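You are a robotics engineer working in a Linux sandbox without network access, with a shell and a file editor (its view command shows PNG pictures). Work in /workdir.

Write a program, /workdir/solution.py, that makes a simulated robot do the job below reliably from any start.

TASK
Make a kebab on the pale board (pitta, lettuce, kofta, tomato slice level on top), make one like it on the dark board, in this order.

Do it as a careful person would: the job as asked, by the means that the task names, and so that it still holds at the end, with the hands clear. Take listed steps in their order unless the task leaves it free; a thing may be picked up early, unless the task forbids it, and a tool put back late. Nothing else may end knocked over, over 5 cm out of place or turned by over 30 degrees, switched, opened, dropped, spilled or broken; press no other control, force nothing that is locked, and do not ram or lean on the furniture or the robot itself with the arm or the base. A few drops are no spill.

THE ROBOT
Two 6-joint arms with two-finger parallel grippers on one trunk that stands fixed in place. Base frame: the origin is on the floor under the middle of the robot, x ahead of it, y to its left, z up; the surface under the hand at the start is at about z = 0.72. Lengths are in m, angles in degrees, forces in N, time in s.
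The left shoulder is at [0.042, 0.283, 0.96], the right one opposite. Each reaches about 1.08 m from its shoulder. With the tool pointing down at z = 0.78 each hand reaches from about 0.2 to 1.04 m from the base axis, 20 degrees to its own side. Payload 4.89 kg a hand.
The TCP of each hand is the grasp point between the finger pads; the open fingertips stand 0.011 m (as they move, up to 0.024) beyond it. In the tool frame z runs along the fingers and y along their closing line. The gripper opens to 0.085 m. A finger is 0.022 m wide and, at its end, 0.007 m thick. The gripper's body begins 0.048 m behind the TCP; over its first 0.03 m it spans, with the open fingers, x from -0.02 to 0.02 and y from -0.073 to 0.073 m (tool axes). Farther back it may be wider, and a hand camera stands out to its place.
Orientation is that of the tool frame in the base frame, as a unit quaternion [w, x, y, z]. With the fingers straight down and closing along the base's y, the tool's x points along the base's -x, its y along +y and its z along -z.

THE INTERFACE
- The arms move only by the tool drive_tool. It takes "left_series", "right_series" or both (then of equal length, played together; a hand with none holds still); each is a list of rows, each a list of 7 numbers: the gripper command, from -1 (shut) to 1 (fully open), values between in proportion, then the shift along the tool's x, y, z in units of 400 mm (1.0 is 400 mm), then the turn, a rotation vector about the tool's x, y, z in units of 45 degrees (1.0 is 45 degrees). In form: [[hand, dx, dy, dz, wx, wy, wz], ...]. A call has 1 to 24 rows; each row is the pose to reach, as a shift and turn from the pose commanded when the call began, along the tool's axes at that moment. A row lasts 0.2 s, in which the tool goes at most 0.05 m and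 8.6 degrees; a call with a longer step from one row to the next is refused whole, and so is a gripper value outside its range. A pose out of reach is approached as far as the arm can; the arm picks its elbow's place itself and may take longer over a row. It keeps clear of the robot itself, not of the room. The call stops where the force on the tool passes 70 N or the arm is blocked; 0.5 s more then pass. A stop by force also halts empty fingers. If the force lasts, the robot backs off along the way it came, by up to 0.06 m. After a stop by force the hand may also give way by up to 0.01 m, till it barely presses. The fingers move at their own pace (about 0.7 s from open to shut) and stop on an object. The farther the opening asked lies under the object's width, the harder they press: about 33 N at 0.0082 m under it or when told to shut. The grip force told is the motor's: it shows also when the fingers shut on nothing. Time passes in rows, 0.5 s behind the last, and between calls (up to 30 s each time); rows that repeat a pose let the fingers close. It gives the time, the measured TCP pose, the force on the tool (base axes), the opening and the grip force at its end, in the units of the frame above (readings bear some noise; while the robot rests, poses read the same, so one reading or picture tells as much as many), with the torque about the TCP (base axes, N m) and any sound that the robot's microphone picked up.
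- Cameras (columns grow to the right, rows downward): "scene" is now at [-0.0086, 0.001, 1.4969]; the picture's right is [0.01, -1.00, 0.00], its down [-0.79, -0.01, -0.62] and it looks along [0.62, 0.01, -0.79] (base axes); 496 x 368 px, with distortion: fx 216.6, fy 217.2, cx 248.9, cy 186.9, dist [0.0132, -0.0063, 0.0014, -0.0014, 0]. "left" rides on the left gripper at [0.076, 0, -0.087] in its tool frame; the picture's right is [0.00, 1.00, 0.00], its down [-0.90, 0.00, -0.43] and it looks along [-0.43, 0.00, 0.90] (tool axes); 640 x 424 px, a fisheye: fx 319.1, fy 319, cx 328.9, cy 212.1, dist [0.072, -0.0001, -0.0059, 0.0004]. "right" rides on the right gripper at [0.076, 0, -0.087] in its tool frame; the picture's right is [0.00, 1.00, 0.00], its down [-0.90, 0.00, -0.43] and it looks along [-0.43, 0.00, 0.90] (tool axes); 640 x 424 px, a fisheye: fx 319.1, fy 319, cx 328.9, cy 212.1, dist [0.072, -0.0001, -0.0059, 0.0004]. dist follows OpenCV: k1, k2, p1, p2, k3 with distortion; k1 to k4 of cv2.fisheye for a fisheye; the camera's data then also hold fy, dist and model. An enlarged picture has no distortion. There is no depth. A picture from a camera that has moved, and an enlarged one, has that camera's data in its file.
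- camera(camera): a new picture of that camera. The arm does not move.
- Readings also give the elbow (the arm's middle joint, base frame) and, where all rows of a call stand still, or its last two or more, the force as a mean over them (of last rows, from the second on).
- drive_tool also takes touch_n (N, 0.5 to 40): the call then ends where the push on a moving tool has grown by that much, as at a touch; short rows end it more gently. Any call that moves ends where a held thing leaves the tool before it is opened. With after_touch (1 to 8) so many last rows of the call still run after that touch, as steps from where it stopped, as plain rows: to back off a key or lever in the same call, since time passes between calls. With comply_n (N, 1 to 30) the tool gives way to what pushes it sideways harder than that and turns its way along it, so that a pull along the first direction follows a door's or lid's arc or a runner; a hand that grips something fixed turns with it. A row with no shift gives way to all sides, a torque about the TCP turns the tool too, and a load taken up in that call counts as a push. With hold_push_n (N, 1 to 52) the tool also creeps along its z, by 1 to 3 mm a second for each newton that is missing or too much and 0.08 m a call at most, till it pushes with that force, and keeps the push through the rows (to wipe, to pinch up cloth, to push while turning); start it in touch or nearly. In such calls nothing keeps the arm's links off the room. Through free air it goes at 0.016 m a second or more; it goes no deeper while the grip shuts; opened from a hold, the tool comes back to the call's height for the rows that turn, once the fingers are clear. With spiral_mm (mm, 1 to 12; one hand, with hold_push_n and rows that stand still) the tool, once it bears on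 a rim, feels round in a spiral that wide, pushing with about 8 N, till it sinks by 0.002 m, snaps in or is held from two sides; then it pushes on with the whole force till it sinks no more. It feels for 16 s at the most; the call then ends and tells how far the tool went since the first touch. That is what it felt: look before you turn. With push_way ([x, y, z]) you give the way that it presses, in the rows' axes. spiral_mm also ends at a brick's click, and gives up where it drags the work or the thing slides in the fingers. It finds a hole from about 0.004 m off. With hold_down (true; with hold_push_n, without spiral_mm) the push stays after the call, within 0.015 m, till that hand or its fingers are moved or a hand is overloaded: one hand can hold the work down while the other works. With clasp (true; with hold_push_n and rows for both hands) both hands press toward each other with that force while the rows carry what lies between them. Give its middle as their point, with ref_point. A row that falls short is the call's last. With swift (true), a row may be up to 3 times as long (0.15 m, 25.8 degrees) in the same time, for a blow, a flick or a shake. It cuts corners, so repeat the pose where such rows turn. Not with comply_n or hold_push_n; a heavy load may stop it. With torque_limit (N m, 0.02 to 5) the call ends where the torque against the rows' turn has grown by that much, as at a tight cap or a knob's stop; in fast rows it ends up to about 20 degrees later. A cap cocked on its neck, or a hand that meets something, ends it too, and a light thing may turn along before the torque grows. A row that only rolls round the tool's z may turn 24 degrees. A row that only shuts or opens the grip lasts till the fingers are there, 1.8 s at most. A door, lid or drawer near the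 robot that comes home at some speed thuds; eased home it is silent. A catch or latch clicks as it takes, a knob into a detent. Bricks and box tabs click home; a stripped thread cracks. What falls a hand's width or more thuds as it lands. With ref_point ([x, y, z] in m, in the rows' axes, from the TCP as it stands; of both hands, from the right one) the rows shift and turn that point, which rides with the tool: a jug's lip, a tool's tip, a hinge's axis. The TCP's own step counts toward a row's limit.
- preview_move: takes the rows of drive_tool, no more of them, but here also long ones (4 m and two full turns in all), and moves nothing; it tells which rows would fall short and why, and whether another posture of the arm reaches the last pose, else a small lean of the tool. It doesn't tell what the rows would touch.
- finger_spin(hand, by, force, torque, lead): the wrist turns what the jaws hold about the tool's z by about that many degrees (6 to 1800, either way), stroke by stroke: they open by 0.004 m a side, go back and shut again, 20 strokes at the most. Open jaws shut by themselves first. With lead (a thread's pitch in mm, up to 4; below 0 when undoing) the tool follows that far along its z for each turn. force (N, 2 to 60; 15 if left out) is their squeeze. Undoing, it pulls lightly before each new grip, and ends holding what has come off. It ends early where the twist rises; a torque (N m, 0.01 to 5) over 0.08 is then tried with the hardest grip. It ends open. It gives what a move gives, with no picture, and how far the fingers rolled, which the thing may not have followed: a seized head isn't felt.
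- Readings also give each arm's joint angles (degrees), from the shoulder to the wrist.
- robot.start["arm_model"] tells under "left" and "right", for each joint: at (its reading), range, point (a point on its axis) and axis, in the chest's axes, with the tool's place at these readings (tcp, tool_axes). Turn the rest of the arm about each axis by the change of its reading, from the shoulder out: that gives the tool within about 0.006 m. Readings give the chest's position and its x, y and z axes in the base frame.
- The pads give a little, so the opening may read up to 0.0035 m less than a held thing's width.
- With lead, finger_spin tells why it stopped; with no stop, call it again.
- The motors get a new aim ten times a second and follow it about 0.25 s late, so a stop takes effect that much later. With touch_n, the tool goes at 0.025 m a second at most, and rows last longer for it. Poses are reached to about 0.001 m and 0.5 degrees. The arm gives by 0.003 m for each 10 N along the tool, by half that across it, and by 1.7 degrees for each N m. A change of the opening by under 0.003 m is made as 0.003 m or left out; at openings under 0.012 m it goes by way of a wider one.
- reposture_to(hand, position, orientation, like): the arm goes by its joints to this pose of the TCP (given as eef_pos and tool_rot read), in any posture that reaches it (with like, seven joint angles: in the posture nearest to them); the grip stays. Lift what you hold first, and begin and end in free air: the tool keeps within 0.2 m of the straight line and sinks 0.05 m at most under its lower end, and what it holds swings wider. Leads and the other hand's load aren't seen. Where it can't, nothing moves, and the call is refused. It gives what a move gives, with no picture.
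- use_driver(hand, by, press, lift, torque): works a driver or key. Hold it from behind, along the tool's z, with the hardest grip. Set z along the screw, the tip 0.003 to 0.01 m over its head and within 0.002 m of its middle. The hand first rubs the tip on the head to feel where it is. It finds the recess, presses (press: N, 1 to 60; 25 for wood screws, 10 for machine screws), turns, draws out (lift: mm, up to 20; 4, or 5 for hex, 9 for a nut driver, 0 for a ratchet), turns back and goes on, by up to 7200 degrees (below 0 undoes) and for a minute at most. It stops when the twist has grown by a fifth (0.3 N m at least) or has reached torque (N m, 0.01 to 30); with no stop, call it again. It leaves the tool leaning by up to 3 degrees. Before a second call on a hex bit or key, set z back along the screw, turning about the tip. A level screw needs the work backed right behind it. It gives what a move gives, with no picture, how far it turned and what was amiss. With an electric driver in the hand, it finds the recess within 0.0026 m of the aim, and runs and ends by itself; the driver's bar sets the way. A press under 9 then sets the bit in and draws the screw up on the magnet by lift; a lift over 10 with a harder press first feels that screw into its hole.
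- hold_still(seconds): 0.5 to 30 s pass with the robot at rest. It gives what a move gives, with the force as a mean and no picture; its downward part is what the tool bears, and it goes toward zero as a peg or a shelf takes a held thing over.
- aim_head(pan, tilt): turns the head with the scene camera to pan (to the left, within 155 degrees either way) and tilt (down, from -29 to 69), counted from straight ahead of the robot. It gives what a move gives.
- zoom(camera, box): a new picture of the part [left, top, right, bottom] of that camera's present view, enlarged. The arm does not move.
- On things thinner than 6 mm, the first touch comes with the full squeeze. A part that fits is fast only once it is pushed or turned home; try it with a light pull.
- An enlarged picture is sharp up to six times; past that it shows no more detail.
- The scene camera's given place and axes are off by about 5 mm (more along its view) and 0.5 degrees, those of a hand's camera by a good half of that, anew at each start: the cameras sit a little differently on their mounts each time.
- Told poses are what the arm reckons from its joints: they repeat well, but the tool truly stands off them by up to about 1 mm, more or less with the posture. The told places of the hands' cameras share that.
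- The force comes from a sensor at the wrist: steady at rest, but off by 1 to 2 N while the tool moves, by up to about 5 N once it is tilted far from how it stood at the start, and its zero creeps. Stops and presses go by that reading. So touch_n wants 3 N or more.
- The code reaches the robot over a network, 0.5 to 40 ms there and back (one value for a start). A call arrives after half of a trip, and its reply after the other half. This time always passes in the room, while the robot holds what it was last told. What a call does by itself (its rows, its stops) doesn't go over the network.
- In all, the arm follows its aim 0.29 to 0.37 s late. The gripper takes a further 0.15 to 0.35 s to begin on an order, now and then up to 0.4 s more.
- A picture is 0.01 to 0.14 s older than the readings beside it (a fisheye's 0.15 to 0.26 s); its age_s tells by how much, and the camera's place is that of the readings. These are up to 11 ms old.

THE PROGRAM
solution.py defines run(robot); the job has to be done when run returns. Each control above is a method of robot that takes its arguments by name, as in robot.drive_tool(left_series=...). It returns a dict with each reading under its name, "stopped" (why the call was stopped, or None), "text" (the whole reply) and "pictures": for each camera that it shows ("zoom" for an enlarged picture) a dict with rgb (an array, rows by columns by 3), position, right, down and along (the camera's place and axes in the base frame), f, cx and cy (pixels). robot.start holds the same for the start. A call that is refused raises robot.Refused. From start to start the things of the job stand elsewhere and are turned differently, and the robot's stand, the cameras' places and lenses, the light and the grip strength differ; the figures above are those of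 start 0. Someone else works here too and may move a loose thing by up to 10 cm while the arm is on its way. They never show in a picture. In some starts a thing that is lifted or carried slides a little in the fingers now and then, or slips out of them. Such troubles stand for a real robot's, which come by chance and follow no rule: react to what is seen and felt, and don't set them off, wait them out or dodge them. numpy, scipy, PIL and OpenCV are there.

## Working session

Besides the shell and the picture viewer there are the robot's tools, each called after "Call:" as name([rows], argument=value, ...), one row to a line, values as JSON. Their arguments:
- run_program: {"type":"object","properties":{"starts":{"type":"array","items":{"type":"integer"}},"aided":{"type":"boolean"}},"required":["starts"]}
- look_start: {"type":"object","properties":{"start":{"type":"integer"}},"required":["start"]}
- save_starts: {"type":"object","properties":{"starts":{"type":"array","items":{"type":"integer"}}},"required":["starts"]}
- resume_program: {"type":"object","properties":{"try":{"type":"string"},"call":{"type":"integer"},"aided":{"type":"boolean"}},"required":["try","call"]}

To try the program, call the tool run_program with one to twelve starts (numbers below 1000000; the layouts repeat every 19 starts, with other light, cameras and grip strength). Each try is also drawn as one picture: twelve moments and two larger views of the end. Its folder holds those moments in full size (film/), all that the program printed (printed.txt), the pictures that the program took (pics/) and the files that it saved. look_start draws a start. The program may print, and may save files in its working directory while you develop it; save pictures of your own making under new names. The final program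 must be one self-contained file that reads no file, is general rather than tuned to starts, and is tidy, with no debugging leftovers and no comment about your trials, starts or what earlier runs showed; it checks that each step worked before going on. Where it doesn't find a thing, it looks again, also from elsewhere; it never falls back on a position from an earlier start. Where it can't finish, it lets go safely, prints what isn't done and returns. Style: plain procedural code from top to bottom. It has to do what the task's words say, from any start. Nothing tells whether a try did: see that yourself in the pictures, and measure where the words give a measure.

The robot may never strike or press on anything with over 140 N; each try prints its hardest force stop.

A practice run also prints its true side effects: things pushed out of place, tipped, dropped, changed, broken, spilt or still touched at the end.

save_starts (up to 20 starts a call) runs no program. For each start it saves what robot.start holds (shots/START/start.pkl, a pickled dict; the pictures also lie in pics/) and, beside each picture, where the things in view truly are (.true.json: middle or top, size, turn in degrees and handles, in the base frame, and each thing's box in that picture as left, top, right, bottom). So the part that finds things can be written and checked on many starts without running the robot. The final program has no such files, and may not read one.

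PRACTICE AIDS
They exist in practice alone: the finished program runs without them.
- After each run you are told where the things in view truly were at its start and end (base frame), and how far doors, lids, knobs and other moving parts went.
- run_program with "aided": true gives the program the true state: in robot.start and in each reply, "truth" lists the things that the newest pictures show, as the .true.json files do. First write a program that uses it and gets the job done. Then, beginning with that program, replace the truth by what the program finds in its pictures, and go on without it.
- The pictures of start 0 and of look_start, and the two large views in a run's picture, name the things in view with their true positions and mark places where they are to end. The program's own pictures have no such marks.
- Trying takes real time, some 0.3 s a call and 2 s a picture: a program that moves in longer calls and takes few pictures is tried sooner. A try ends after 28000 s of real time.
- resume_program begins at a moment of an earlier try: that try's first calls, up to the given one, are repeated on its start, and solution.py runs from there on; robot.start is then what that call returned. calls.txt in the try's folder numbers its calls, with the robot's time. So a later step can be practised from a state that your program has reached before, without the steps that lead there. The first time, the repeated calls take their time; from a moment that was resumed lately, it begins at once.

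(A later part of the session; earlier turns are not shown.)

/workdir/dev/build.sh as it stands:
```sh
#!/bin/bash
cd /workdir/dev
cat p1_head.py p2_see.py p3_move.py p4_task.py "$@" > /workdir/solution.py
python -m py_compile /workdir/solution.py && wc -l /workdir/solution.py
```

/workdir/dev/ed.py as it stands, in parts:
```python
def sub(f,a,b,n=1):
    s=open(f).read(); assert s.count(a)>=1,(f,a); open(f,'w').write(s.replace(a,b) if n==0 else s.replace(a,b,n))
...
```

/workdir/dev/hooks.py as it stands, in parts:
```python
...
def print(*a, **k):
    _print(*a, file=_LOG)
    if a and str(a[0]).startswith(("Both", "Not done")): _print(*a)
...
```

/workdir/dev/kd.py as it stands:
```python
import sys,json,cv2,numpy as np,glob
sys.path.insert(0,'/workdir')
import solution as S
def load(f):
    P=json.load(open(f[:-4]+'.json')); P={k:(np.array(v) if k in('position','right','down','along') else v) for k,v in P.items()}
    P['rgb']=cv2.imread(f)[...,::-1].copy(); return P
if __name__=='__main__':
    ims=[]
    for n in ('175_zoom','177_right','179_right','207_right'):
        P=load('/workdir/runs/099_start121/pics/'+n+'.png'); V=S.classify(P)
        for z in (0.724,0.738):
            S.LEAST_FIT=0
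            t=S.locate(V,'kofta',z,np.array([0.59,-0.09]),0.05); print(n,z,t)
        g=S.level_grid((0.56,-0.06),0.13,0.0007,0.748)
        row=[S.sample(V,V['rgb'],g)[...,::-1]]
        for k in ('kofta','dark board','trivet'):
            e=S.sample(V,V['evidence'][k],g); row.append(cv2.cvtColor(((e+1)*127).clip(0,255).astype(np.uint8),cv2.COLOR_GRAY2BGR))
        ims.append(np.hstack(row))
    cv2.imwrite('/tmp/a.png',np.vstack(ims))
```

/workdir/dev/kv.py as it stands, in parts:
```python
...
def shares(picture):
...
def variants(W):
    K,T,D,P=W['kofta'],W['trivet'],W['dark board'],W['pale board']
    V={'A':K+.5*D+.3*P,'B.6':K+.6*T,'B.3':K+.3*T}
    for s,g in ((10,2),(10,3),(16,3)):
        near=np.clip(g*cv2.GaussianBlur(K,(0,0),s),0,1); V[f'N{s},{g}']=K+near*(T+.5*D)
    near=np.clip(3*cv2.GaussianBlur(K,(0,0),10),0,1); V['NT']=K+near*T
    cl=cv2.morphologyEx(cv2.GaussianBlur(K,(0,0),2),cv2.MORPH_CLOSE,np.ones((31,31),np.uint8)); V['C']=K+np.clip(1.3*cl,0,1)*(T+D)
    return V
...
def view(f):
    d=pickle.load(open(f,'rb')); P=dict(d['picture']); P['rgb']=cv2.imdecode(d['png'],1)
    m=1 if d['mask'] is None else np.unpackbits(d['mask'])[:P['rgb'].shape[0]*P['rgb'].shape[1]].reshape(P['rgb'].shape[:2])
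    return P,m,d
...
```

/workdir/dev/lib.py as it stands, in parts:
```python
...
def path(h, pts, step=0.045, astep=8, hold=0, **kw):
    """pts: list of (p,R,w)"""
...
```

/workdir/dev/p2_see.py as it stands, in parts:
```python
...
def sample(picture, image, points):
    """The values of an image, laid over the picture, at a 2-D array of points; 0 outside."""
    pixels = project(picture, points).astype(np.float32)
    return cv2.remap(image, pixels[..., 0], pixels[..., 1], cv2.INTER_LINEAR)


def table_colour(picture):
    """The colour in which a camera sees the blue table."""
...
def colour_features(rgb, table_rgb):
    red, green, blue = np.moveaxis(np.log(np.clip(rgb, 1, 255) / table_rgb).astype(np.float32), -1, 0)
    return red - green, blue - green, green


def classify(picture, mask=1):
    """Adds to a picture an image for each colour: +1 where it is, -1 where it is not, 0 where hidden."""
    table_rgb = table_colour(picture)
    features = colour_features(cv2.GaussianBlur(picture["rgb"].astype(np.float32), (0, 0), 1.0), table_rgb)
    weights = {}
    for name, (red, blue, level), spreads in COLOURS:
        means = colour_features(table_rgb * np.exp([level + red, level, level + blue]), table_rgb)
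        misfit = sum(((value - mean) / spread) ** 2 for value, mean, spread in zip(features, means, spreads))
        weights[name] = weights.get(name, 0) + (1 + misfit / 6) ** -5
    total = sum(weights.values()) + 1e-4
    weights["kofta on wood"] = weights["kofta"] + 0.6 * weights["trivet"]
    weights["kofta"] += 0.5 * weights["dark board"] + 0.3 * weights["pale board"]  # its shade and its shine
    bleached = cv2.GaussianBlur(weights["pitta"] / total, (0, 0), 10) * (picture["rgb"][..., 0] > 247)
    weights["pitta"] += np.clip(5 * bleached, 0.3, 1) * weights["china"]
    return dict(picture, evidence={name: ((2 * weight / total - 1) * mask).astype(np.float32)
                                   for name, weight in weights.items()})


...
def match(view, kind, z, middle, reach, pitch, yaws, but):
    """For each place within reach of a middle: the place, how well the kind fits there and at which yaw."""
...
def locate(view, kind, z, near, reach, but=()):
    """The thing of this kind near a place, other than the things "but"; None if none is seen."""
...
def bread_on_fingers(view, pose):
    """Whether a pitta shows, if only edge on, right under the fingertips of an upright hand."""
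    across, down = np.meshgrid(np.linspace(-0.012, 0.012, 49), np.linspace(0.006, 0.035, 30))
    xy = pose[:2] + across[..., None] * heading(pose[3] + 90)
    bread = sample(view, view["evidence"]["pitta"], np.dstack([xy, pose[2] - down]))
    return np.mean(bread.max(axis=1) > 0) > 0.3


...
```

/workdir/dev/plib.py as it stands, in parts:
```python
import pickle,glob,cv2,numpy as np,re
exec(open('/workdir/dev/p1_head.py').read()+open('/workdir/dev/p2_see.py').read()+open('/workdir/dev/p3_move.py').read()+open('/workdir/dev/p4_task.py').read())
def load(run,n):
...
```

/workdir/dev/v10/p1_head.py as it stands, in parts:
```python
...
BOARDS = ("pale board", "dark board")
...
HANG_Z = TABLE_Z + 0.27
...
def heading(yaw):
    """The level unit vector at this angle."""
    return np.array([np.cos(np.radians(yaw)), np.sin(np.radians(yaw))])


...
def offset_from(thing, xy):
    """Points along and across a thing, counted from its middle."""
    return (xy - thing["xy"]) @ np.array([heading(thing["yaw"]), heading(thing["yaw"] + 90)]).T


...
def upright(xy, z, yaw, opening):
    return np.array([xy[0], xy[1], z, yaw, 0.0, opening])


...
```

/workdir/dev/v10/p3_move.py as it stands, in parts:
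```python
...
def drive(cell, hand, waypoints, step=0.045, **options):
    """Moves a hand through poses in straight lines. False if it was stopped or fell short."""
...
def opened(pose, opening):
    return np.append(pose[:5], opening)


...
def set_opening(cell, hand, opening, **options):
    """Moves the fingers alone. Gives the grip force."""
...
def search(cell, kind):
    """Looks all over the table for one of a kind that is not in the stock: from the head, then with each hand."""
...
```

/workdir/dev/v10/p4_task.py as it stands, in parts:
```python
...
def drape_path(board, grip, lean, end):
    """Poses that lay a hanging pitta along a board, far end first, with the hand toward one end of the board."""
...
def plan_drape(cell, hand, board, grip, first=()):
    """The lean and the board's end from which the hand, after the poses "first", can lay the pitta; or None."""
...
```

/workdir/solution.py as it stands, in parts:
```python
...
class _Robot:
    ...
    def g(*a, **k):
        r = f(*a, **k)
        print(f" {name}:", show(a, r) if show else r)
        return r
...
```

```bash
cd /workdir/dev; cat > kv2.py <<'E'
from kv import *
import kv,re
R={}
for d in sorted(glob.glob('/workdir/runs/100_*')+glob.glob('/workdir/runs/088_*')):
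    L=open(d+'/log.txt').read().split('\n'); n=None; done=set()
    for l in L:
        m=re.match(r'\s+#(\d+)',l)
        if m: n=int(m[1])
        if (l.startswith(' spot: kofta') or (l.startswith(' follow_stack: True kofta'))) and n not in done:
            done.add(n)
            try: P,m,D=view(f'{d}/view{n:03d}.pkl')
            except FileNotFoundError: continue
            xy=np.array(re.search(r'\[(.*?)\]',l)[1].split(),float); z=float(re.search(r' z ([\d.]+)',l)[1])
            ks=[np.array(t['centre']) for t in D['truth'] if t['name']=='lamb kofta']
            if not ks: continue
            t=min(ks,key=lambda t:np.linalg.norm(t[:2]-xy))
            V=variants(shares(P)); V['M']=None
            tag=('follow' if 'follow' in l else 'stack' if z>0.745 else 'floor')+P.get('model','z')[0]
            for name in 'ACM':
                ev={'kofta'+k:((2*V[k]-1)*m).astype(np.float32) for k in (name if name!='M' else 'AC')}
                s=locate(dict(P,evidence=ev),'kofta',z,xy,0.03)
                R.setdefault((tag,name),[]).append((s['fit'],*offset_from(s,t[:2])*1000))
for k,v in sorted(R.items()):
    v=np.array(v); print(k,len(v),'fit min/5%/med',np.percentile(v[:,0],[0,5,50]).round(2),'along rms/max',np.sqrt((v[:,1]**2).mean()).round(1),abs(v[:,1]).max().round(1),'across',np.sqrt((v[:,2]**2).mean()).round(1),abs(v[:,2]).max().round(1))
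E
time python kv2.py
```

```text
('floorf', 'A') 127 fit min/5%/med [0.22 0.29 0.57] along rms/max 2.8 7.0 across 1.4 3.8
('floorf', 'C') 127 fit min/5%/med [0.49 0.53 0.61] along rms/max 3.0 11.0 across 1.4 4.0
('floorf', 'M') 127 fit min/5%/med [0.51 0.55 0.61] along rms/max 3.0 11.0 across 1.4 4.0
('floorz', 'A') 4 fit min/5%/med [0.42 0.42 0.46] along rms/max 4.9 8.7 across 9.4 18.4
('floorz', 'C') 4 fit min/5%/med [0.52 0.52 0.55] along rms/max 4.9 9.4 across 8.8 17.2
('floorz', 'M') 4 fit min/5%/med [0.52 0.52 0.55] along rms/max 4.9 9.4 across 8.8 17.2
('followf', 'A') 40 fit min/5%/med [0.43 0.44 0.51] along rms/max 4.0 10.9 across 1.3 2.9
('followf', 'C') 40 fit min/5%/med [0.45 0.48 0.56] along rms/max 4.0 10.9 across 1.4 2.9
('followf', 'M') 40 fit min/5%/med [0.45 0.48 0.56] along rms/max 4.0 10.9 across 1.4 2.9
('stackf', 'A') 40 fit min/5%/med [0.51 0.52 0.57] along rms/max 3.7 9.1 across 1.3 3.1
('stackf', 'C') 40 fit min/5%/med [0.54 0.54 0.62] along rms/max 3.9 8.6 across 1.2 3.2
('stackf', 'M') 40 fit min/5%/med [0.54 0.54 0.62] along rms/max 3.9 8.6 across 1.2 3.2
real	0m44.705s
user	0m43.803s
sys	0m0.972s
```

```bash
cd /workdir/dev; cp v10/p2_see.py p2_see.py; cat > /tmp/e.py <<'E'
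import sys; sys.path.insert(0,'/workdir/dev')
from ed import *
f='/workdir/dev/p2_see.py'
sub(f,'''    weights["kofta"] += 0.5 * weights["dark board"] + 0.3 * weights["pale board"]  # its shade and its shine
''','''    # Amid a kofta's own colour, the browns of wood are its shade and its shine; beside bread, white is bread.
    amid = cv2.morphologyEx(cv2.GaussianBlur(weights["kofta"] / total, (0, 0), 2), cv2.MORPH_CLOSE, np.ones((31, 31)))
    weights["kofta"] += np.minimum(1.3 * amid, 1) * sum(weights[wood] for wood in (*BOARDS, "trivet"))
''')
E
python /tmp/e.py; cat > kv3.py <<'E'
import glob,cv2,numpy as np,re
from kd import load
import types
def mod(d):
    m={}; exec(open(d+'/p1_head.py').read()+open(d+'/p2_see.py').read(),m); return types.SimpleNamespace(**m)
O,N=mod('v10'),mod('.')
seen=set(); rows=[]
for f in sorted(glob.glob('/workdir/runs/*/pics/005_zoom.png'),reverse=True):
    s=f.split('/')[3].split('start')[1]
    if s in seen: continue
    seen.add(s); P=load(f); out=[]
    for M in (O,N):
        V=M.classify(P); ts=[]
        for _ in range(2):
            t=M.locate(V,'kofta',M.TRAY_Z,M.TABLE_MIDDLE,0.6,ts)
            if t: ts.append(t)
        out.append(sorted(ts,key=lambda t:t['xy'][0]))
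    if len(out[0])!=2 or len(out[1])!=2: print(f,[len(o) for o in out]); continue
    d=max(np.linalg.norm(a['xy']-b['xy']) for a,b in zip(*out)); rows.append((d,min(t['fit'] for t in out[0]),min(t['fit'] for t in out[1])))
    if d>0.008: print(f,d)
r=np.array(rows); print(len(r),r.max(0),r.min(0),np.median(r,0))
for n in ('175_zoom','177_right','179_right','181_right','207_right'):
    print(n,N.locate(N.classify(load('/workdir/runs/099_start121/pics/'+n+'.png')),'kofta',0.738,np.array([0.6,-0.08]),0.2))
for n in ('193','196','230','233','267','270','158','326','352','380','409'):
    P=load(f'/workdir/runs/099_start122/pics/{n}_left.png'); V=N.classify(P)
    d=np.array(P['right']); yaw=np.degrees(np.arctan2(d[1],d[0]))-90
    xy=P['position'][:2]+0.076*N.heading(yaw); pose=np.array([*xy,P['position'][2]-0.087-0.024,yaw,0,0])
    across, down = np.meshgrid(np.linspace(-0.012, 0.012, 49), np.linspace(0.006, 0.035, 30))
    q = pose[:2] + across[..., None] * N.heading(pose[3] + 90)
    pts=np.dstack([q, pose[2] - down]); b=N.sample(V,V['evidence']['pitta'],pts); c=N.sample(V,V['evidence']['china'],pts); rgb=N.sample(V,V['rgb'],pts)
    print(n,np.mean(b.max(axis=1)>0).round(2),np.mean(((b>0)&(c<0)).any(axis=1)).round(2),np.mean(((b>0)&(rgb[...,0]<240)).any(axis=1)).round(2),np.median(rgb[b>0],axis=0) if (b>0).any() else None)
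E
time python kv3.py
```

```text
/workdir/runs/098_start107/pics/005_zoom.png 0.014142135623730963
/workdir/runs/088_start99/pics/005_zoom.png [1, 2]
/workdir/runs/053_start42/pics/005_zoom.png 0.015000000000000013
/workdir/runs/026_start7/pics/005_zoom.png [1, 2]
105 [0.015  0.5444 0.6462] [0.     0.3397 0.3976] [0.0032 0.4549 0.5511]
175_zoom {'kind': 'kofta', 'xy': array([ 0.596, -0.083]), 'yaw': np.float64(117.0), 'z': 0.738, 'fit': 0.4227848947048187}
177_right {'kind': 'kofta', 'xy': array([ 0.598, -0.087]), 'yaw': np.float64(117.0), 'z': 0.738, 'fit': 0.5129958987236023}
179_right {'kind': 'kofta', 'xy': array([ 0.596, -0.087]), 'yaw': np.float64(117.0), 'z': 0.738, 'fit': 0.5247212648391724}
181_right {'kind': 'kofta', 'xy': array([ 0.596, -0.087]), 'yaw': np.float64(117.0), 'z': 0.738, 'fit': 0.5387524366378784}
207_right {'kind': 'kofta', 'xy': array([ 0.591, -0.085]), 'yaw': np.float64(115.0), 'z': 0.738, 'fit': 0.39167189598083496}
193 0.73 0.73 0.73 [209.5 191.  162. ]
196 0.7 0.7 0.7 [227.  206.5 174. ]
230 0.73 0.73 0.73 [213. 194. 164.]
233 0.67 0.67 0.67 [225. 205. 172.]
267 0.7 0.7 0.7 [221. 201. 169.]
270 0.67 0.67 0.67 [198.5 181.  151.5]
158 0.53 0.53 0.53 [208. 190. 161.]
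326 0.87 0.87 0.87 [182. 164. 139.]
352 0.6 0.5 0.27 [249. 245. 224.]
380 0.43 0.4 0.43 [235. 232. 210.]
409 0.47 0.43 0.47 [223. 220. 199.]
real	0m47.541s
user	0m44.580s
sys	0m3.380s
```

```bash
cd /workdir/dev; cat > bq2.py <<'E'
import glob,cv2,numpy as np,re,types,pickle,os
from kd import load
m={}; exec(open('p1_head.py').read()+open('p2_see.py').read(),m); N=types.SimpleNamespace(**m)
def stats(P,tag):
    V=N.classify(P)
    d=np.array(P['right']); yaw=np.degrees(np.arctan2(d[1],d[0]))-90
    xy=P['position'][:2]+0.076*N.heading(yaw); pose=np.array([*xy,P['position'][2]-0.087-0.024,yaw,0,0])
    across, down = np.meshgrid(np.linspace(-0.012, 0.012, 49), np.linspace(0.006, 0.035, 30))
    q = pose[:2] + across[..., None] * N.heading(pose[3] + 90)
    pts=np.dstack([q, pose[2] - down]); b=N.sample(V,V['evidence']['pitta'],pts); c=N.sample(V,V['evidence']['pale board'],pts); rgb=N.sample(V,V['rgb'],pts).astype(float)
    red=N.colour_features(rgb,N.table_colour(P))[0]
    share=np.mean(b.max(axis=1)>0)
    if share>0.15: print(tag,round(share,2),'browned',np.mean((c>-0.6).any(axis=1)).round(2),'red',np.percentile(red[b>0],[10,50,90]).round(3), np.mean(((b>0)&(red>0.275)).any(axis=1)).round(2))
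for n in ('193','196','230','233','267','270','158','326','352','380','409','355','383','412'): stats(load(f'/workdir/runs/099_start122/pics/{n}_left.png'),n)
k=0
for d in sorted(glob.glob('/workdir/runs/0[5-9]*'),reverse=True):
    if not os.path.exists(d+'/log.txt'): continue
    n=None
    for l in open(d+'/log.txt'):
        mm=re.match(r'\s+#(\d+)',l)
        if mm: n=int(mm[1])
        if l.startswith(' bread_on_fingers') and os.path.exists(f'{d}/view{n:03d}.pkl'):
            D=pickle.load(open(f'{d}/view{n:03d}.pkl','rb')); P=dict(D['picture']); P['rgb']=cv2.imdecode(D['png'],1)
            stats(P,f"{d[14:]} {n} {l.split()[-1]} top {max([t['top_z'] for t in D['truth'] or [] if t['name']=='warm pitta'],default=0)}")
E
time python bq2.py | head -70
```

```text
193 0.73 browned 0.77 red [0.28  0.303 0.322] 0.73
196 0.7 browned 0.77 red [0.285 0.306 0.325] 0.7
230 0.73 browned 0.83 red [0.28  0.307 0.328] 0.73
233 0.67 browned 0.77 red [0.239 0.305 0.324] 0.67
267 0.7 browned 0.53 red [0.283 0.308 0.325] 0.7
270 0.67 browned 0.77 red [0.285 0.307 0.323] 0.67
158 0.53 browned 0.33 red [0.289 0.308 0.329] 0.53
326 0.87 browned 1.0 red [0.31  0.324 0.338] 0.87
352 0.6 browned 0.0 red [0.222 0.226 0.231] 0.0
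380 0.43 browned 0.0 red [0.234 0.238 0.243] 0.0
409 0.47 browned 0.0 red [0.232 0.236 0.241] 0.0
088_start88 53 False top 1.0 0.27 browned 0.77 red [0.29  0.309 0.328] 0.27
067_start69 53 True top 0.96 0.93 browned 0.93 red [0.299 0.316 0.341] 0.93
067_start69 213 False top 0.77 0.47 browned 0.9 red [0.282 0.314 0.333] 0.47
066_start61 54 True top 0.974 0.33 browned 0.93 red [0.284 0.31  0.344] 0.33
066_start61 125 False top 0.758 0.43 browned 0.9 red [0.296 0.314 0.351] 0.43
066_start61 162 True top 0.755 1.0 browned 1.0 red [0.285 0.307 0.34 ] 1.0
066_start61 189 True top 0.757 1.0 browned 1.0 red [0.273 0.301 0.333] 1.0
066_start61 216 True top 0.755 1.0 browned 0.83 red [0.238 0.275 0.32 ] 1.0
066_start61 470 True top 0.757 0.97 browned 0.97 red [0.294 0.317 0.346] 0.97
066_start61 497 False top 0.756 0.7 browned 0.9 red [0.287 0.305 0.333] 0.7
066_start60 166 True top 0.746 0.47 browned 0.43 red [0.206 0.206 0.237] 0.07
066_start60 193 False top 0.746 0.37 browned 0.37 red [0.205 0.205 0.213] 0.07
065_start40 245 False top 0.758 0.63 browned 0.7 red [0.285 0.308 0.331] 0.63
065_start40 289 False top 0.756 0.73 browned 0.8 red [0.297 0.316 0.34 ] 0.73
065_start40 381 False top 0.764 0.63 browned 0.67 red [0.246 0.318 0.337] 0.63
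real	0m3.481s
user	0m2.991s
sys	0m0.610s
```

```bash
cd /workdir/dev; cat > /tmp/e.py <<'E'
import sys; sys.path.insert(0,'/workdir/dev')
from ed import *
f='/workdir/dev/p2_see.py'
sub(f,'''    bread = sample(view, view["evidence"]["pitta"], np.dstack([xy, pose[2] - down]))
    return np.mean(bread.max(axis=1) > 0) > 0.3
''','''    bread, browned = (sample(view, view["evidence"][name], np.dstack([xy, pose[2] - down])).max(axis=1)
                      for name in ("pitta", "pale board"))
    return np.mean(bread > 0) > 0.3 and np.mean(browned > -0.6) > 0.1
''')
E
python /tmp/e.py; ./build.sh; mkdir -p v11; cp p?_*.py ../solution.py v11/; for d in ../runs/100_* ../runs/088_*; do echo -n "${d:8} "; python - $d <<'E'
import sys,re
L=open(sys.argv[1]+'/log.txt').read().split('\n'); out=[]
for i,l in enumerate(L):
    if l.startswith(' scoop_pitta'):
        G=[re.search(r'rows 1 p.* w ([\d.]+) gf ([\d.]+)',m) for m in L[i-14:i]]; G=[g for g in G if g and float(g[1])<0.009]
        out.append(' '.join(f"{float(g[1])*1000:.1f}/{g[2]}" for g in G))
    if l.startswith(' bread_on_fingers: True'): out.append('CLING')
print(' | '.join(out))
E
done; for f in e37 e38 e39 e40 e41 e42; do echo "--- $f"; cat $f.py | head -40; done
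```

```text
1139 /workdir/solution.py
100_start114 3.6/0.9 2.8/1.5 1.7/5.9 | 3.9/1.3 2.8/1.9 2.0/5.6
100_start115 4.0/0.9 3.3/1.5 1.5/4.7 | 1.1/18.8 3.3/1.8 2.0/5.0
100_start117 3.7/1.3 2.3/2.0 1.6/9.0 | 3.2/0.3 2.1/2.0 1.2/7.3
100_start119 3.1/1.1 2.3/2.3 1.6/8.7 | 3.6/1.4 2.9/2.8 1.6/8.5
100_start120 3.2/1.4 2.4/3.4 | 3.6/1.7 2.4/3.3
100_start121 4.4/0.2 3.6/1.0 1.2/15.1 | 4.4/1.0 3.6/1.3 1.2/15.1
100_start123 4.0/1.0 2.7/2.1 0.8/25.1 | 3.6/1.2 2.7/2.5 0.8/24.5
100_start124 3.6/0.8 2.4/2.1 0.8/25.4 | 4.3/2.1 3.2/2.3 0.8/25.7
088_start100 4.1/0.9 3.2/1.4 1.2/19.8 | 4.4/0.9 3.2/1.5 1.2/19.4
088_start101 2.8/1.3 1.9/3.6 | 3.1/2.0 2.5/4.5
088_start85 3.6/0.8 2.9/1.7 0.8/20.9 | 4.0/0.7 3.2/2.4 0.8/21.9
088_start88 4.0/0.7 2.7/1.8 0.4/23.8 | 4.0/1.3 2.7/1.5 0.8/24.4
088_start89 4.1/0.6 3.2/1.3 1.1/19.0 | 4.1/0.8 2.7/1.2 0.8/18.0
088_start93 3.6/1.6 2.4/3.3 | 2.4/2.1 2.4/2.7 1.2/10.9
088_start94 4.0/0.7 2.7/2.1 2.1/6.9 | 4.0/0.5 2.7/1.1 1.7/6.0
088_start95 4.4/0.3 3.6/1.5 2.0/5.0 | 1.2/15.0 3.2/1.3 2.0/3.9
088_start96 3.2/1.3 2.3/2.8 1.7/9.4 | 2.7/2.7 2.3/3.5
088_start97 4.1/0.8 2.9/1.5 2.0/6.0 | 3.5/1.3 2.9/1.8 1.7/6.2
088_start98 4.1/1.5 2.7/1.6 1.7/7.1 | 2.4/1.2 2.0/1.4 1.4/6.0
088_start99 2.8/0.7 2.0/2.4 1.2/9.7 |  | 2.8/0.4 2.0/3.2
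--- e37
# real disturbances made with the robot's own hand, without telling the program
import copy as _copy
def _free(cell, xy, d, r=0.075):
    T = robot0.start["truth"]; T = T["things"] if isinstance(T, dict) else T
    best = max(range(0, 360, 15), key=lambda a: min(distance(xy + d * heading(a), t["centre"][:2]) - (0.08 if "tray" in t["name"] else 0) for t in T if distance(t["centre"][:2], xy) > 0.03))
    return d * heading(best)
def _shift_filling(cell, thing, d):
    hand = "right"; park(cell, "left"); keep = {k: list(v) for k, v in cell["stacks"].items()}; stock = list(cell["stock"][thing["kind"]])
    for s in cell["stacks"].values():
        if s[-1] is thing: s.pop()
    cell["stock"][thing["kind"]][:] = [t for t in stock if t is not thing]
    failed = []
    for _ in range(4):
        t = inspect(cell, hand, thing); g = choose_grip(t, failed)
        if pick_filling(cell, hand, t, g, 0.006): break
        failed.append(g["pads"])
    p = cell["pose"][hand]; travel(cell, hand, p + (*_free(cell, thing["xy"], d), 0.03, 20, 0, 0)); put_down(cell, hand)
    for k in keep: cell["stacks"][k][:] = keep[k]
    cell["stock"][thing["kind"]][:] = stock; print("=== SHIFTED", thing["kind"])
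def _shift_board(cell, board, d):
    hand = "left" if board["kind"] == "pale board" else "right"; park(cell, other_hand(hand))
    way = _free(cell, board["xy"], d); u = offset_from(dict(board, xy=np.zeros(2)), way / d)
    k = np.argmax(np.abs(u)); n = np.sign(u[k]) * heading(board["yaw"] + 90 * k); half = (0.105, 0.07)[k]
    yaw = wrist_yaw(cell, hand, board["yaw"] + 90 * k)
    p = upright(board["xy"] - (half + 0.02) * n, TABLE_Z + 0.006, yaw, 0.06)
    travel(cell, hand, raised(p, 0.04)); drive(cell, hand, [p, p + (*((d + 0.009) * n), 0, 0, 0, 0)], step=0.01); drive(cell, hand, [raised(cell["pose"][hand] - (*(0.01 * n), 0, 0, 0, 0), 0.08)])
    print("=== SHIFTED", board["kind"])
_al = add_layer; _done = set()
def add_layer(cell, stack):
    key = (stack[0]["kind"], next_layer(stack)); first = key not in _done; _done.add(key)
    if first and key == ("pale board", "lettuce"): _shift_board(cell, stack[0], 0.06)
    if first and key == ("pale board", "kofta"): _shift_filling(cell, stack[-1], 0.095)
    if first and key == ("pale board", "tomato"): _shift_filling(cell, cell["stock"]["tomato"][0], 0.095)
    if first and key == ("dark board", "pitta"): _shift_board(cell, stack[0], 0.06)
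    if first and key == ("dark board", "tomato"): _shift_filling(cell, stack[-1], 0.095)
    return _al(cell, stack)
_run2 = run
def run(robot):
    global robot0
    robot0 = robot; _run2(robot)
--- e38
def run(robot):
    def go(*ws, hand="left"):
        r = robot.drive_tool(**{hand + "_series": [[2 * w / 0.085 - 1, 0, 0, 0, 0, 0, 0] for w in ws]})
        dt = r["t"] - go.t; go.t = r["t"]
        return f"{r[hand + '_width'] * 1000:.1f}/{r[hand + '_grip_force']:.0f}{'s' if dt > 4 else ''}", r
    go.t = robot.start["t"]; out = []
    for w in (0.0052, *np.arange(0.0046, 0.0023, -0.00015)):
        s, r = go(w); out.append(f"{w*1000:.2f}>{s}"); go(0.014)
    print(" ".join(out)); out = []
    for ws in ((0.0044, 0.0036), (0.0044, 0.0029), (0.0044, 0.002), (0.0044, 0.0012)):
        out.append(" then ".join(f"{w*1000:.1f}>" + go(w)[0] for w in ws)); go(0.014)
    print(" | ".join(out)); out = []
    for w in (0.0036, 0.0029, 0.002):
        out.append(f"ramp {w*1000:.1f}>" + go(*np.linspace(0.0105, w, 4), w, w, w)[0]); go(0.014)
    print(" | ".join(out))
--- e39
def strand(view, pose):
    position, axes = tool_frame(pose)
    across, down = np.meshgrid(np.linspace(-0.02, 0.02, 81), np.linspace(0.006, 0.035, 30))
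    bread = sample(view, view["evidence"]["pitta"], pose[:3] + across[..., None] * axes[:, 1] + down[..., None] * axes[:, 2])
    return np.mean(bread.max(axis=1) > 0), np.mean(bread > 0)
def run(robot):
    cell = mkcell(robot); h = "left"
    low = cell["pose"][h]; azimuth = low[3] + 90 * np.sign(low[4]); xy = low[:2]
    drive(cell, h, [leaning(low[:2], low[2], azimuth, low[4], 0.022)])
    low = cell["pose"][h]; z = tool_frame(low)[1][:, 2]
    def at(pull): return low - (*(pull * z), 0, 0, 0)
    def snap(): set_opening(cell, h, 0); set_opening(cell, h, 0.022)
    def say(tag):
        drive(cell, h, [at(0.1)], step=0.01)
        p = pit(cell, h, xy); print("##", tag, p, cell["reading"][h + "_force"], strand(look(cell, h), cell["pose"][h])); return p and p[1] < 0.775
    if say("pull"): return
    snap(); snap()
    if say("snap"): return
    back = np.array([*heading(azimuth), 0, 0, 0, 0]); side = np.array([*heading(low[3]), 0, 0, 0, 0])
    def wipe(way):
        p = at(0) - 0.022 * back - 0.5 * way
        drive(cell, h, [raised(p, 0.012)], step=0.02)
        drive(cell, h, [raised(p, -0.02)], step=0.003, touch_n=6)
        p = cell["pose"][h]
        drive(cell, h, [p + way], step=0.005, hold_push_n=8, push_way=(cell["frame"][h][1].T @ (0, 0, -1.0)).tolist())
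    for k in range(4):
        wipe((-1) ** k * 0.03 * side)
        if say(f"wipe {k}"): break
    park(cell, "right"); look_from(cell, h, xy + 0.06 * heading(azimuth), 0.9, low[3])
--- e40
def run(robot):
    cell = mkcell(robot); h = "left"
    if robot.start["t"] < 123 and robot.start["left_eef_pos"][0] < 0.8:
        board = {"kind": "dark board", "xy": np.array([0.517, -0.03]), "yaw": 169.0, "z": 0.72, "fit": 1}
        grip = {"slant": 0, "radius": 0.0875, "depth": 0.018, "turn": 90.0, "lean": -60}; cell["pose"][h][5] = 0.0022
    else:
        board = {"kind": "dark board", "xy": np.array([0.473, -0.025]), "yaw": 8.0, "z": 0.72, "fit": 1}
        grip = {"slant": 24, "radius": 0.081, "depth": 0.018, "turn": 90.0, "lean": -44}; cell["pose"][h][5] = 0.00296
    cell["pose"]["right"][5] = 0.085
    stack = cell["stacks"]["dark board"] = [board]
    p = cell["pose"][h]
    drive(cell, h, [upright(within_reach(cell, h, p[:2], HANG_Z), HANG_Z, p[3], p[5])])
    az = drape_pitta(cell, h, grip, stack)
    leave_pitta(cell, h, grip, az)
    inspect(cell, h, dict(board, kind="pitta", z=0.738))
--- e41
def run(robot):
    def go(*ws, hand="left"):
        r = robot.drive_tool(**{hand + "_series": [[2 * w / 0.085 - 1, 0, 0, 0, 0, 0, 0] for w in ws]})
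        dt = r["t"] - go.t; go.t = r["t"]
        return f"{r[hand + '_width'] * 1000:.1f}/{r[hand + '_grip_force']:.0f}{'s' if dt > 4 else ''}", r
    go.t = robot.start["t"]
    for w in (0.0036, 0.003, 0.0024):
        out = []
        for free in (0.0125, 0.013, 0.0135, 0.014, 0.0145, 0.015, 0.016, 0.018, 0.021):
            go(free); out.append(f"{free*1000:.1f}>" + go(w)[0])
        _print(w, " ".join(out))
--- e42
def run(robot):
    cell = mkcell(robot); h = "left"
    low = cell["pose"][h]; azimuth = low[3] + 90 * np.sign(low[4]); xy = low[:2]
    drive(cell, h, [leaning(low[:2], low[2], azimuth, low[4], 0.022)])
    low = cell["pose"][h]; x, y, z = tool_frame(low)[1].T
    def at(pull): return low - (*(pull * z), 0, 0, 0)
    def say(tag):
        look(cell, h)
        T = [t for t in _D["now"] if t["name"] == "warm pitta"]; t = min(T, key=lambda t: distance(t["centre"][:2], xy))
        _print(tag, t["top_z"], end=" | "); return t["top_z"] < 0.775
    for pull in PULLS:
        drive(cell, h, [at(pull)], step=0.01)
        if say(pull): return
        set_opening(cell, h, 0); set_opening(cell, h, 0.022)
        if say("snap"): return
```

```bash
cd /workdir/runs; for f in $(grep -l "then" 0[6-9]*/log.txt 0[6-9]*/printed.txt 2>/dev/null); do echo $f; grep -h ">" $f | grep -v "^  #" | cut -c1-420 | head -4; done | head -40; for f in $(grep -l "12.5>" 0[6-9]*/printed.txt); do echo $f; cat $f; done | head -20; cat ../dev/hk.py | head -40; cat ../dev/e36.py
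```

```text
077_start60/log.txt
5.20>3.3/1s 4.60>2.3/3s 4.45>2.3/4 4.30>2.3/4s 4.15>2.3/4 4.00>0.7/33 3.85>0.7/33 3.70>0.7/34 3.55>0.7/32 3.40>0.7/34 3.25>0.7/34 3.10>0.7/34 2.95>1.7/10 2.80>0.7/33 2.65>0.7/33 2.50>0.7/33 2.35>0.7/33
4.4>2.0/3s then 3.6>0.7/34 | 4.4>2.0/3s then 2.9>0.7/34 | 4.4>2.0/3 then 2.0>0.7/34 | 4.4>2.0/3s then 1.2>2.0/3s
ramp 3.6>0.7/33 | ramp 2.9>0.7/33 | ramp 2.0>0.7/33s
078_start81/log.txt
5.20>4.1/0s 4.60>3.2/1s 4.45>3.2/1s 4.30>3.2/2s 4.15>3.2/1 4.00>1.1/17 3.85>1.1/18 3.70>1.1/18 3.55>1.1/18 3.40>1.1/18 3.25>1.1/18 3.10>1.1/18 2.95>1.9/4s 2.80>1.1/17 2.65>1.1/18 2.50>1.1/18 2.35>1.1/17
4.4>2.7/1s then 3.6>1.1/18 | 4.4>3.2/2s then 2.9>1.1/18 | 4.4>2.7/1s then 2.0>0.8/18 | 4.4>2.7/1s then 1.2>2.7/1s
ramp 3.6>1.1/18 | ramp 2.9>1.1/18 | ramp 2.0>1.1/18
086_start85/printed.txt
0.0036 12.5>0.8/22 13.0>0.8/22 13.5>0.8/21 14.0>0.8/21 14.5>0.8/21 15.0>0.8/21 16.0>0.8/21 18.0>0.8/22 21.0>0.8/22
0.003 12.5>0.8/22 13.0>0.8/22 13.5>0.8/21 14.0>0.8/21 14.5>0.8/22 15.0>0.8/21 16.0>0.8/22 18.0>0.8/21 21.0>0.8/22
0.0024 12.5>0.8/21 13.0>0.8/21 13.5>0.8/22 14.0>0.8/21 14.5>0.8/22 15.0>0.8/21 16.0>0.8/22 18.0>0.8/22 21.0>0.8/21
087_start89/printed.txt
0.0036 12.5>1.1/19 13.0>0.8/18 13.5>0.8/19 14.0>0.8/18 14.5>0.8/19 15.0>0.8/19 16.0>0.8/19 18.0>0.8/18 21.0>0.8/18
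0.003 12.5>0.8/19 13.0>0.8/18 13.5>0.8/19 14.0>0.8/18 14.5>0.8/19 15.0>0.8/19 16.0>0.8/19 18.0>0.8/19 21.0>0.8/19
0.0024 12.5>0.8/18 13.0>0.8/19 13.5>0.8/18 14.0>0.8/19 14.5>0.8/18 15.0>0.8/19 16.0>1.1/19 18.0>0.8/19 21.0>0.8/18
import glob,sys,numpy as np
R=[]
for f in sorted(glob.glob('/workdir/runs/'+sys.argv[1]+'/log.txt')):
    s=f.split('start')[1].split('/')[0]; rows=[]
    for l in open(f):
        p=l.split()
        if p[0]=='R' and 'DROPPED' not in l:
            v=list(map(float,p[1:16])); rows.append(v)
            if v[13]>5 or v[14]>0.76: print(s,l.strip())
        else: print(s,l.strip())
    R+=rows
R=np.array(R); bad=(R[:,13]>5)|(R[:,14]>0.76); hook=R[:,14]>0.775
print(len(R),bad.sum(),hook.sum())
for i,nm in ((0,'n'),(2,'depth'),(3,'lat'),(4,'lean'),(5,'z'),(6,'fixed'),(7,'w'),(8,'gf')):
    q=np.unique(np.quantile(R[:,i],[0,.25,.5,.75,1])); q=np.array([0,.5,1]) if nm=='fixed' else q; b=np.clip(np.searchsorted(q,R[:,i],'right')-1,0,len(q)-2)
    print(nm,[f"{q[k]:.4g}-{q[k+1]:.4g}: {hook[b==k].sum()}/{bad[b==k].sum()}/{(b==k).sum()}" for k in range(len(q)-1)])
def make_kebabs(cell):
    survey(cell)
    for board in BOARDS:
        if not add_layer(cell, cell["stacks"][board]): return board
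```

```bash
cd /workdir/runs; python - <<'E'
import glob,re,collections
R=[]
for f in sorted(glob.glob('*/log.txt')):
    L=open(f).read().split('\n')
    for i,l in enumerate(L):
        if l.startswith(' scoop_pitta: True'):
            G=[re.search(r' w ([\d.]+) gf ([\d.]+)',m) for m in L[max(0,i-4):i]]; G=[g for g in G if g]
            if not G: continue
            w,gf=float(G[-1][1]),float(G[-1][2]); j=i+1; tr=[]; res='?'
            while j<len(L) and not L[j].startswith((' leave_pitta',' inspect',' hold_down')):
                g=re.search(r' l rows.* w ([\d.]+) gf ([\d.]+)',L[j])
                if g: tr.append(float(g[2]))
                j+=1
            res='laid' if j<len(L) and not L[j].startswith(' inspect') else 'LOST'
            k=j; cl=False
            while k<len(L) and not L[k].startswith(' inspect'):
                cl|=L[k].startswith(' bread_on_fingers: True'); k+=1
            R.append((gf,w,res,cl,f[:-8],tr[:4]))
for lo,hi in ((0,2),(2,2.5),(2.5,3),(3,4),(4,7),(7,13),(13,20),(20,50)):
    S=[r for r in R if lo<=r[0]<hi]; print(lo,hi,len(S),'lost',sum(r[2]=='LOST' for r in S),'cling',sum(r[3] for r in S))
for r in sorted(R):
    if r[0]<3.5 or r[2]=='LOST': print(r)
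E
```

```text
0 2 0 lost 0 cling 0
2 2.5 4 lost 2 cling 0
2.5 3 6 lost 2 cling 0
3 4 48 lost 6 cling 0
4 7 49 lost 6 cling 0
7 13 33 lost 0 cling 0
13 20 42 lost 13 cling 0
20 50 77 lost 22 cling 2
(2.2, 0.0027, 'LOST', False, '065_start26', [1.6, 1.3, 0.7, 0.1])
(2.2, 0.0036, 'LOST', False, '065_start40', [1.1, 0.7, 0.1])
(2.4, 0.0027, 'laid', False, '064_start26', [1.4, 1.7, 1.5, 1.4])
(2.4, 0.0029, 'laid', False, '053_start27', [1.7, 2.0, 2.2, 2.5])
(2.5, 0.0024, 'laid', False, '063_start43', [1.8, 1.8, 1.1, 2.7])
(2.5, 0.0029, 'LOST', False, '063_start43', [0.1, 0.0])
(2.6, 0.0029, 'LOST', False, '042_start27', [2.1, 2.2, 1.6, 2.6])
(2.6, 0.0032, 'laid', False, '063_start26', [1.5, 1.2, 1.2, 1.9])
(2.8, 0.002, 'laid', False, '053_start40', [2.7, 2.7, 2.9, 3.2])
(2.8, 0.0023, 'laid', False, '053_start49', [1.5, 1.9, 2.1, 2.5])
(3.0, 0.0021, 'laid', False, '065_start52', [2.6, 2.6, 2.6, 3.2])
(3.0, 0.0024, 'laid', False, '066_start67', [2.3, 2.3, 2.3, 2.6])
(3.0, 0.0028, 'laid', False, '067_start71', [1.8, 1.4, 2.2, 2.7])
(3.1, 0.002, 'laid', False, '067_start70', [2.8, 2.8, 2.7, 3.4])
(3.1, 0.0025, 'laid', False, '085_start83', [2.1, 2.6, 2.7, 2.8])
(3.2, 0.002, 'laid', False, '088_start99', [3.2, 2.1, 2.3, 1.9])
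(3.2, 0.0021, 'laid', False, '063_start52', [2.4, 2.5, 2.4, 3.0])
(3.2, 0.0024, 'laid', False, '085_start82', [2.6, 2.9, 2.2, 2.9])
(3.2, 0.0027, 'laid', False, '066_start65', [2.2, 2.0, 2.2, 2.5])
(3.3, 0.0015, 'LOST', False, '042_start22', [3.2, 2.8, 3.0, 3.3])
(3.3, 0.002, 'laid', False, '064_start49', [3.1, 2.9, 2.9, 3.2])
(3.3, 0.0023, 'laid', False, '067_start59', [3.1, 3.1, 3.0, 3.5])
(3.3, 0.0024, 'laid', False, '088_start93', [2.9, 2.8, 3.0, 3.1])
(3.3, 0.0024, 'laid', False, '100_start120', [2.5, 2.0, 2.4, 3.4])
(3.3, 0.0025, 'laid', False, '067_start74', [2.6, 2.5, 3.0, 3.3])
(3.3, 0.0029, 'LOST', False, '042_start27', [2.0, 1.9, 2.2, 2.1])
(3.4, 0.002, 'laid', False, '065_start49', [2.8, 3.1, 3.0, 3.1])
(3.4, 0.0021, 'laid', False, '085_start90', [3.8, 3.1, 3.5, 3.1])
(3.4, 0.0023, 'laid', False, '067_start70', [3.2, 3.1, 2.8, 3.5])
(3.4, 0.0024, 'LOST', False, '020_start6', [2.3, 2.8, 3.1, 3.0])
(3.4, 0.0024, 'laid', False, '100_start120', [2.4, 2.2, 2.2, 2.6])
(3.8, 0.0023, 'LOST', False, '020_start5', [2.7, 3.1, 2.9, 3.5])
(3.8, 0.0023, 'LOST', False, '020_start5', [3.4, 2.8, 3.0, 3.7])
(3.9, 0.0016, 'LOST', False, '042_start29', [3.3, 3.6, 4.0, 3.9])
(4.7, 0.0015, 'LOST', False, '020_start16', [4.5, 4.6, 4.5, 4.8])
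(4.7, 0.0019, 'LOST', False, '042_start29', [3.9, 3.8, 3.5, 3.7])
(5.2, 0.0016, 'LOST', False, '020_start17', [5.4, 5.1, 5.9, 5.2])
(5.2, 0.0021, 'LOST', False, '042_start22', [4.8, 4.1, 4.6, 4.4])
(5.4, 0.0019, 'LOST', False, '020_start16', [5.0, 5.4, 5.2, 5.3])
(5.5, 0.0016, 'LOST', False, '020_start17', [5.0, 5.6, 5.5, 5.3])
(14.1, 0.0012, 'LOST', False, '020_start6', [13.4, 13.2, 13.6, 13.6])
(15.8, 0.0013, 'LOST', False, '020_start7', [14.9, 15.9, 15.6, 15.2])
(16.2, 0.0013, 'LOST', False, '020_start7', [15.7, 15.9, 15.7, 16.1])
(16.7, 0.0012, 'LOST', False, '042_start35', [16.5, 16.3, 16.2, 17.0])
(16.7, 0.0012, 'LOST', False, '042_start35', [16.6, 16.8, 16.6, 16.5])
(18.2, 0.0013, 'LOST', False, '020_start18', [19.0, 18.1, 18.6, 18.5])
(18.3, 0.0012, 'LOST', False, '066_start66', [0.2, 0.0])
(18.7, 0.0012, 'LOST', False, '020_start9', [19.3, 19.6, 20.4, 20.2])
(18.8, 0.0006, 'LOST', False, '042_start36', [18.8, 18.3, 18.4, 18.3])
(19.0, 0.0008, 'LOST', False, '020_start18', [18.2, 19.1, 18.3, 18.0])
(19.4, 0.0011, 'LOST', False, '042_start25', [19.7, 19.8, 19.7, 19.1])
(19.5, 0.0008, 'LOST', False, '035_start25', [0.1, 0.0])
(19.5, 0.0008, 'LOST', False, '042_start25', [19.1, 19.3, 19.2, 19.0])
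(24.0, 0.0006, 'LOST', False, '020_start4', [24.3, 23.8, 23.8, 24.0])
(24.3, 0.0006, 'LOST', False, '020_start4', [24.7, 24.4, 24.4, 24.2])
(24.4, 0.0, 'LOST', False, '042_start22', [24.9, 24.0, 24.0, 23.9])
(24.6, 0.0005, 'LOST', False, '042_start26', [24.0, 24.0, 24.2, 23.1])
(25.6, 0.0003, 'LOST', False, '042_start19', [26.0, 26.2, 25.9, 26.2])
(25.9, 0.0003, 'LOST', False, '020_start14', [26.0, 26.0, 26.2, 26.1])
(26.7, 0.0003, 'LOST', False, '042_start23', [26.3, 26.8, 26.9, 27.8])
(27.0, 0.0008, 'LOST', False, '042_start19', [26.1, 26.4, 26.2, 26.5])
(27.3, 0.0003, 'LOST', False, '042_start23', [27.1, 27.0, 26.4, 26.6])
(27.6, 0.0089, 'LOST', False, '066_start60', [0.0, 0.0])
(28.9, 0.0005, 'LOST', False, '020_start15', [29.0, 29.3, 28.8, 28.7])
(29.0, 0.0004, 'LOST', False, '042_start28', [28.5, 29.0, 29.0, 29.0])
(29.6, 0.0008, 'LOST', False, '042_start28', [29.3, 29.5, 28.9, 29.5])
(30.8, 0.0007, 'LOST', False, '035_start32', [0.0, 0.1])
(33.1, 0.0003, 'LOST', False, '020_start13', [34.0, 33.9, 33.7, 33.8])
(33.3, 0.0003, 'LOST', False, '020_start13', [33.3, 34.4, 34.4, 33.8])
(33.6, 0.0003, 'LOST', False, '020_start10', [33.8, 34.1, 34.1, 34.4])
(34.2, 0.0003, 'LOST', False, '020_start10', [33.9, 33.5, 34.0, 33.9])
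(35.2, 0.0003, 'LOST', False, '042_start20', [34.9, 34.9, 34.9, 34.4])
(35.2, 0.0006, 'LOST', False, '042_start20', [35.4, 34.5, 35.1, 34.9])
(35.3, 0.0007, 'LOST', False, '042_start34', [35.3, 34.8, 35.1, 34.8])
(36.4, 0.0003, 'LOST', False, '042_start34', [36.9, 37.0, 36.5, 36.9])
```

```bash
cd /workdir/dev; cat > drop2.py <<'E'

# ================= practice only: lets go of each pitta once on its way =================
_drape = drape_pitta
_dropped2 = set()
def drape_pitta(cell, hand, grip, stack):
    key = stack[0]["kind"]
    if key not in _dropped2:
        _dropped2.add(key)
        start = cell["pose"][hand]
        rng = np.random.default_rng(int(abs(start[0] * 1e7)) % 100000)
        g = dict(grip, opening=start[5]); plan = plan_drape(cell, hand, stack[0], g)
        goal = upright(stack[0]["xy"], HANG_Z, drape_path(stack[0], g, *plan)[0][3], start[5])
        f = rng.uniform(0, 1)
        way = [start + f * (goal - start), opened(start + min(f + 0.25, 1) * (goal - start), 0.02)]
        print("=== DROP pitta", round(f, 2), way[-2][:2])
        drive(cell, hand, way, step=0.035); set_opening(cell, hand, 0.02); set_opening(cell, hand, 0.0052)
    return _drape(cell, hand, grip, stack)
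E
./build.sh hooks.py e36.py drop2.py
```

```text
1233 /workdir/solution.py
```

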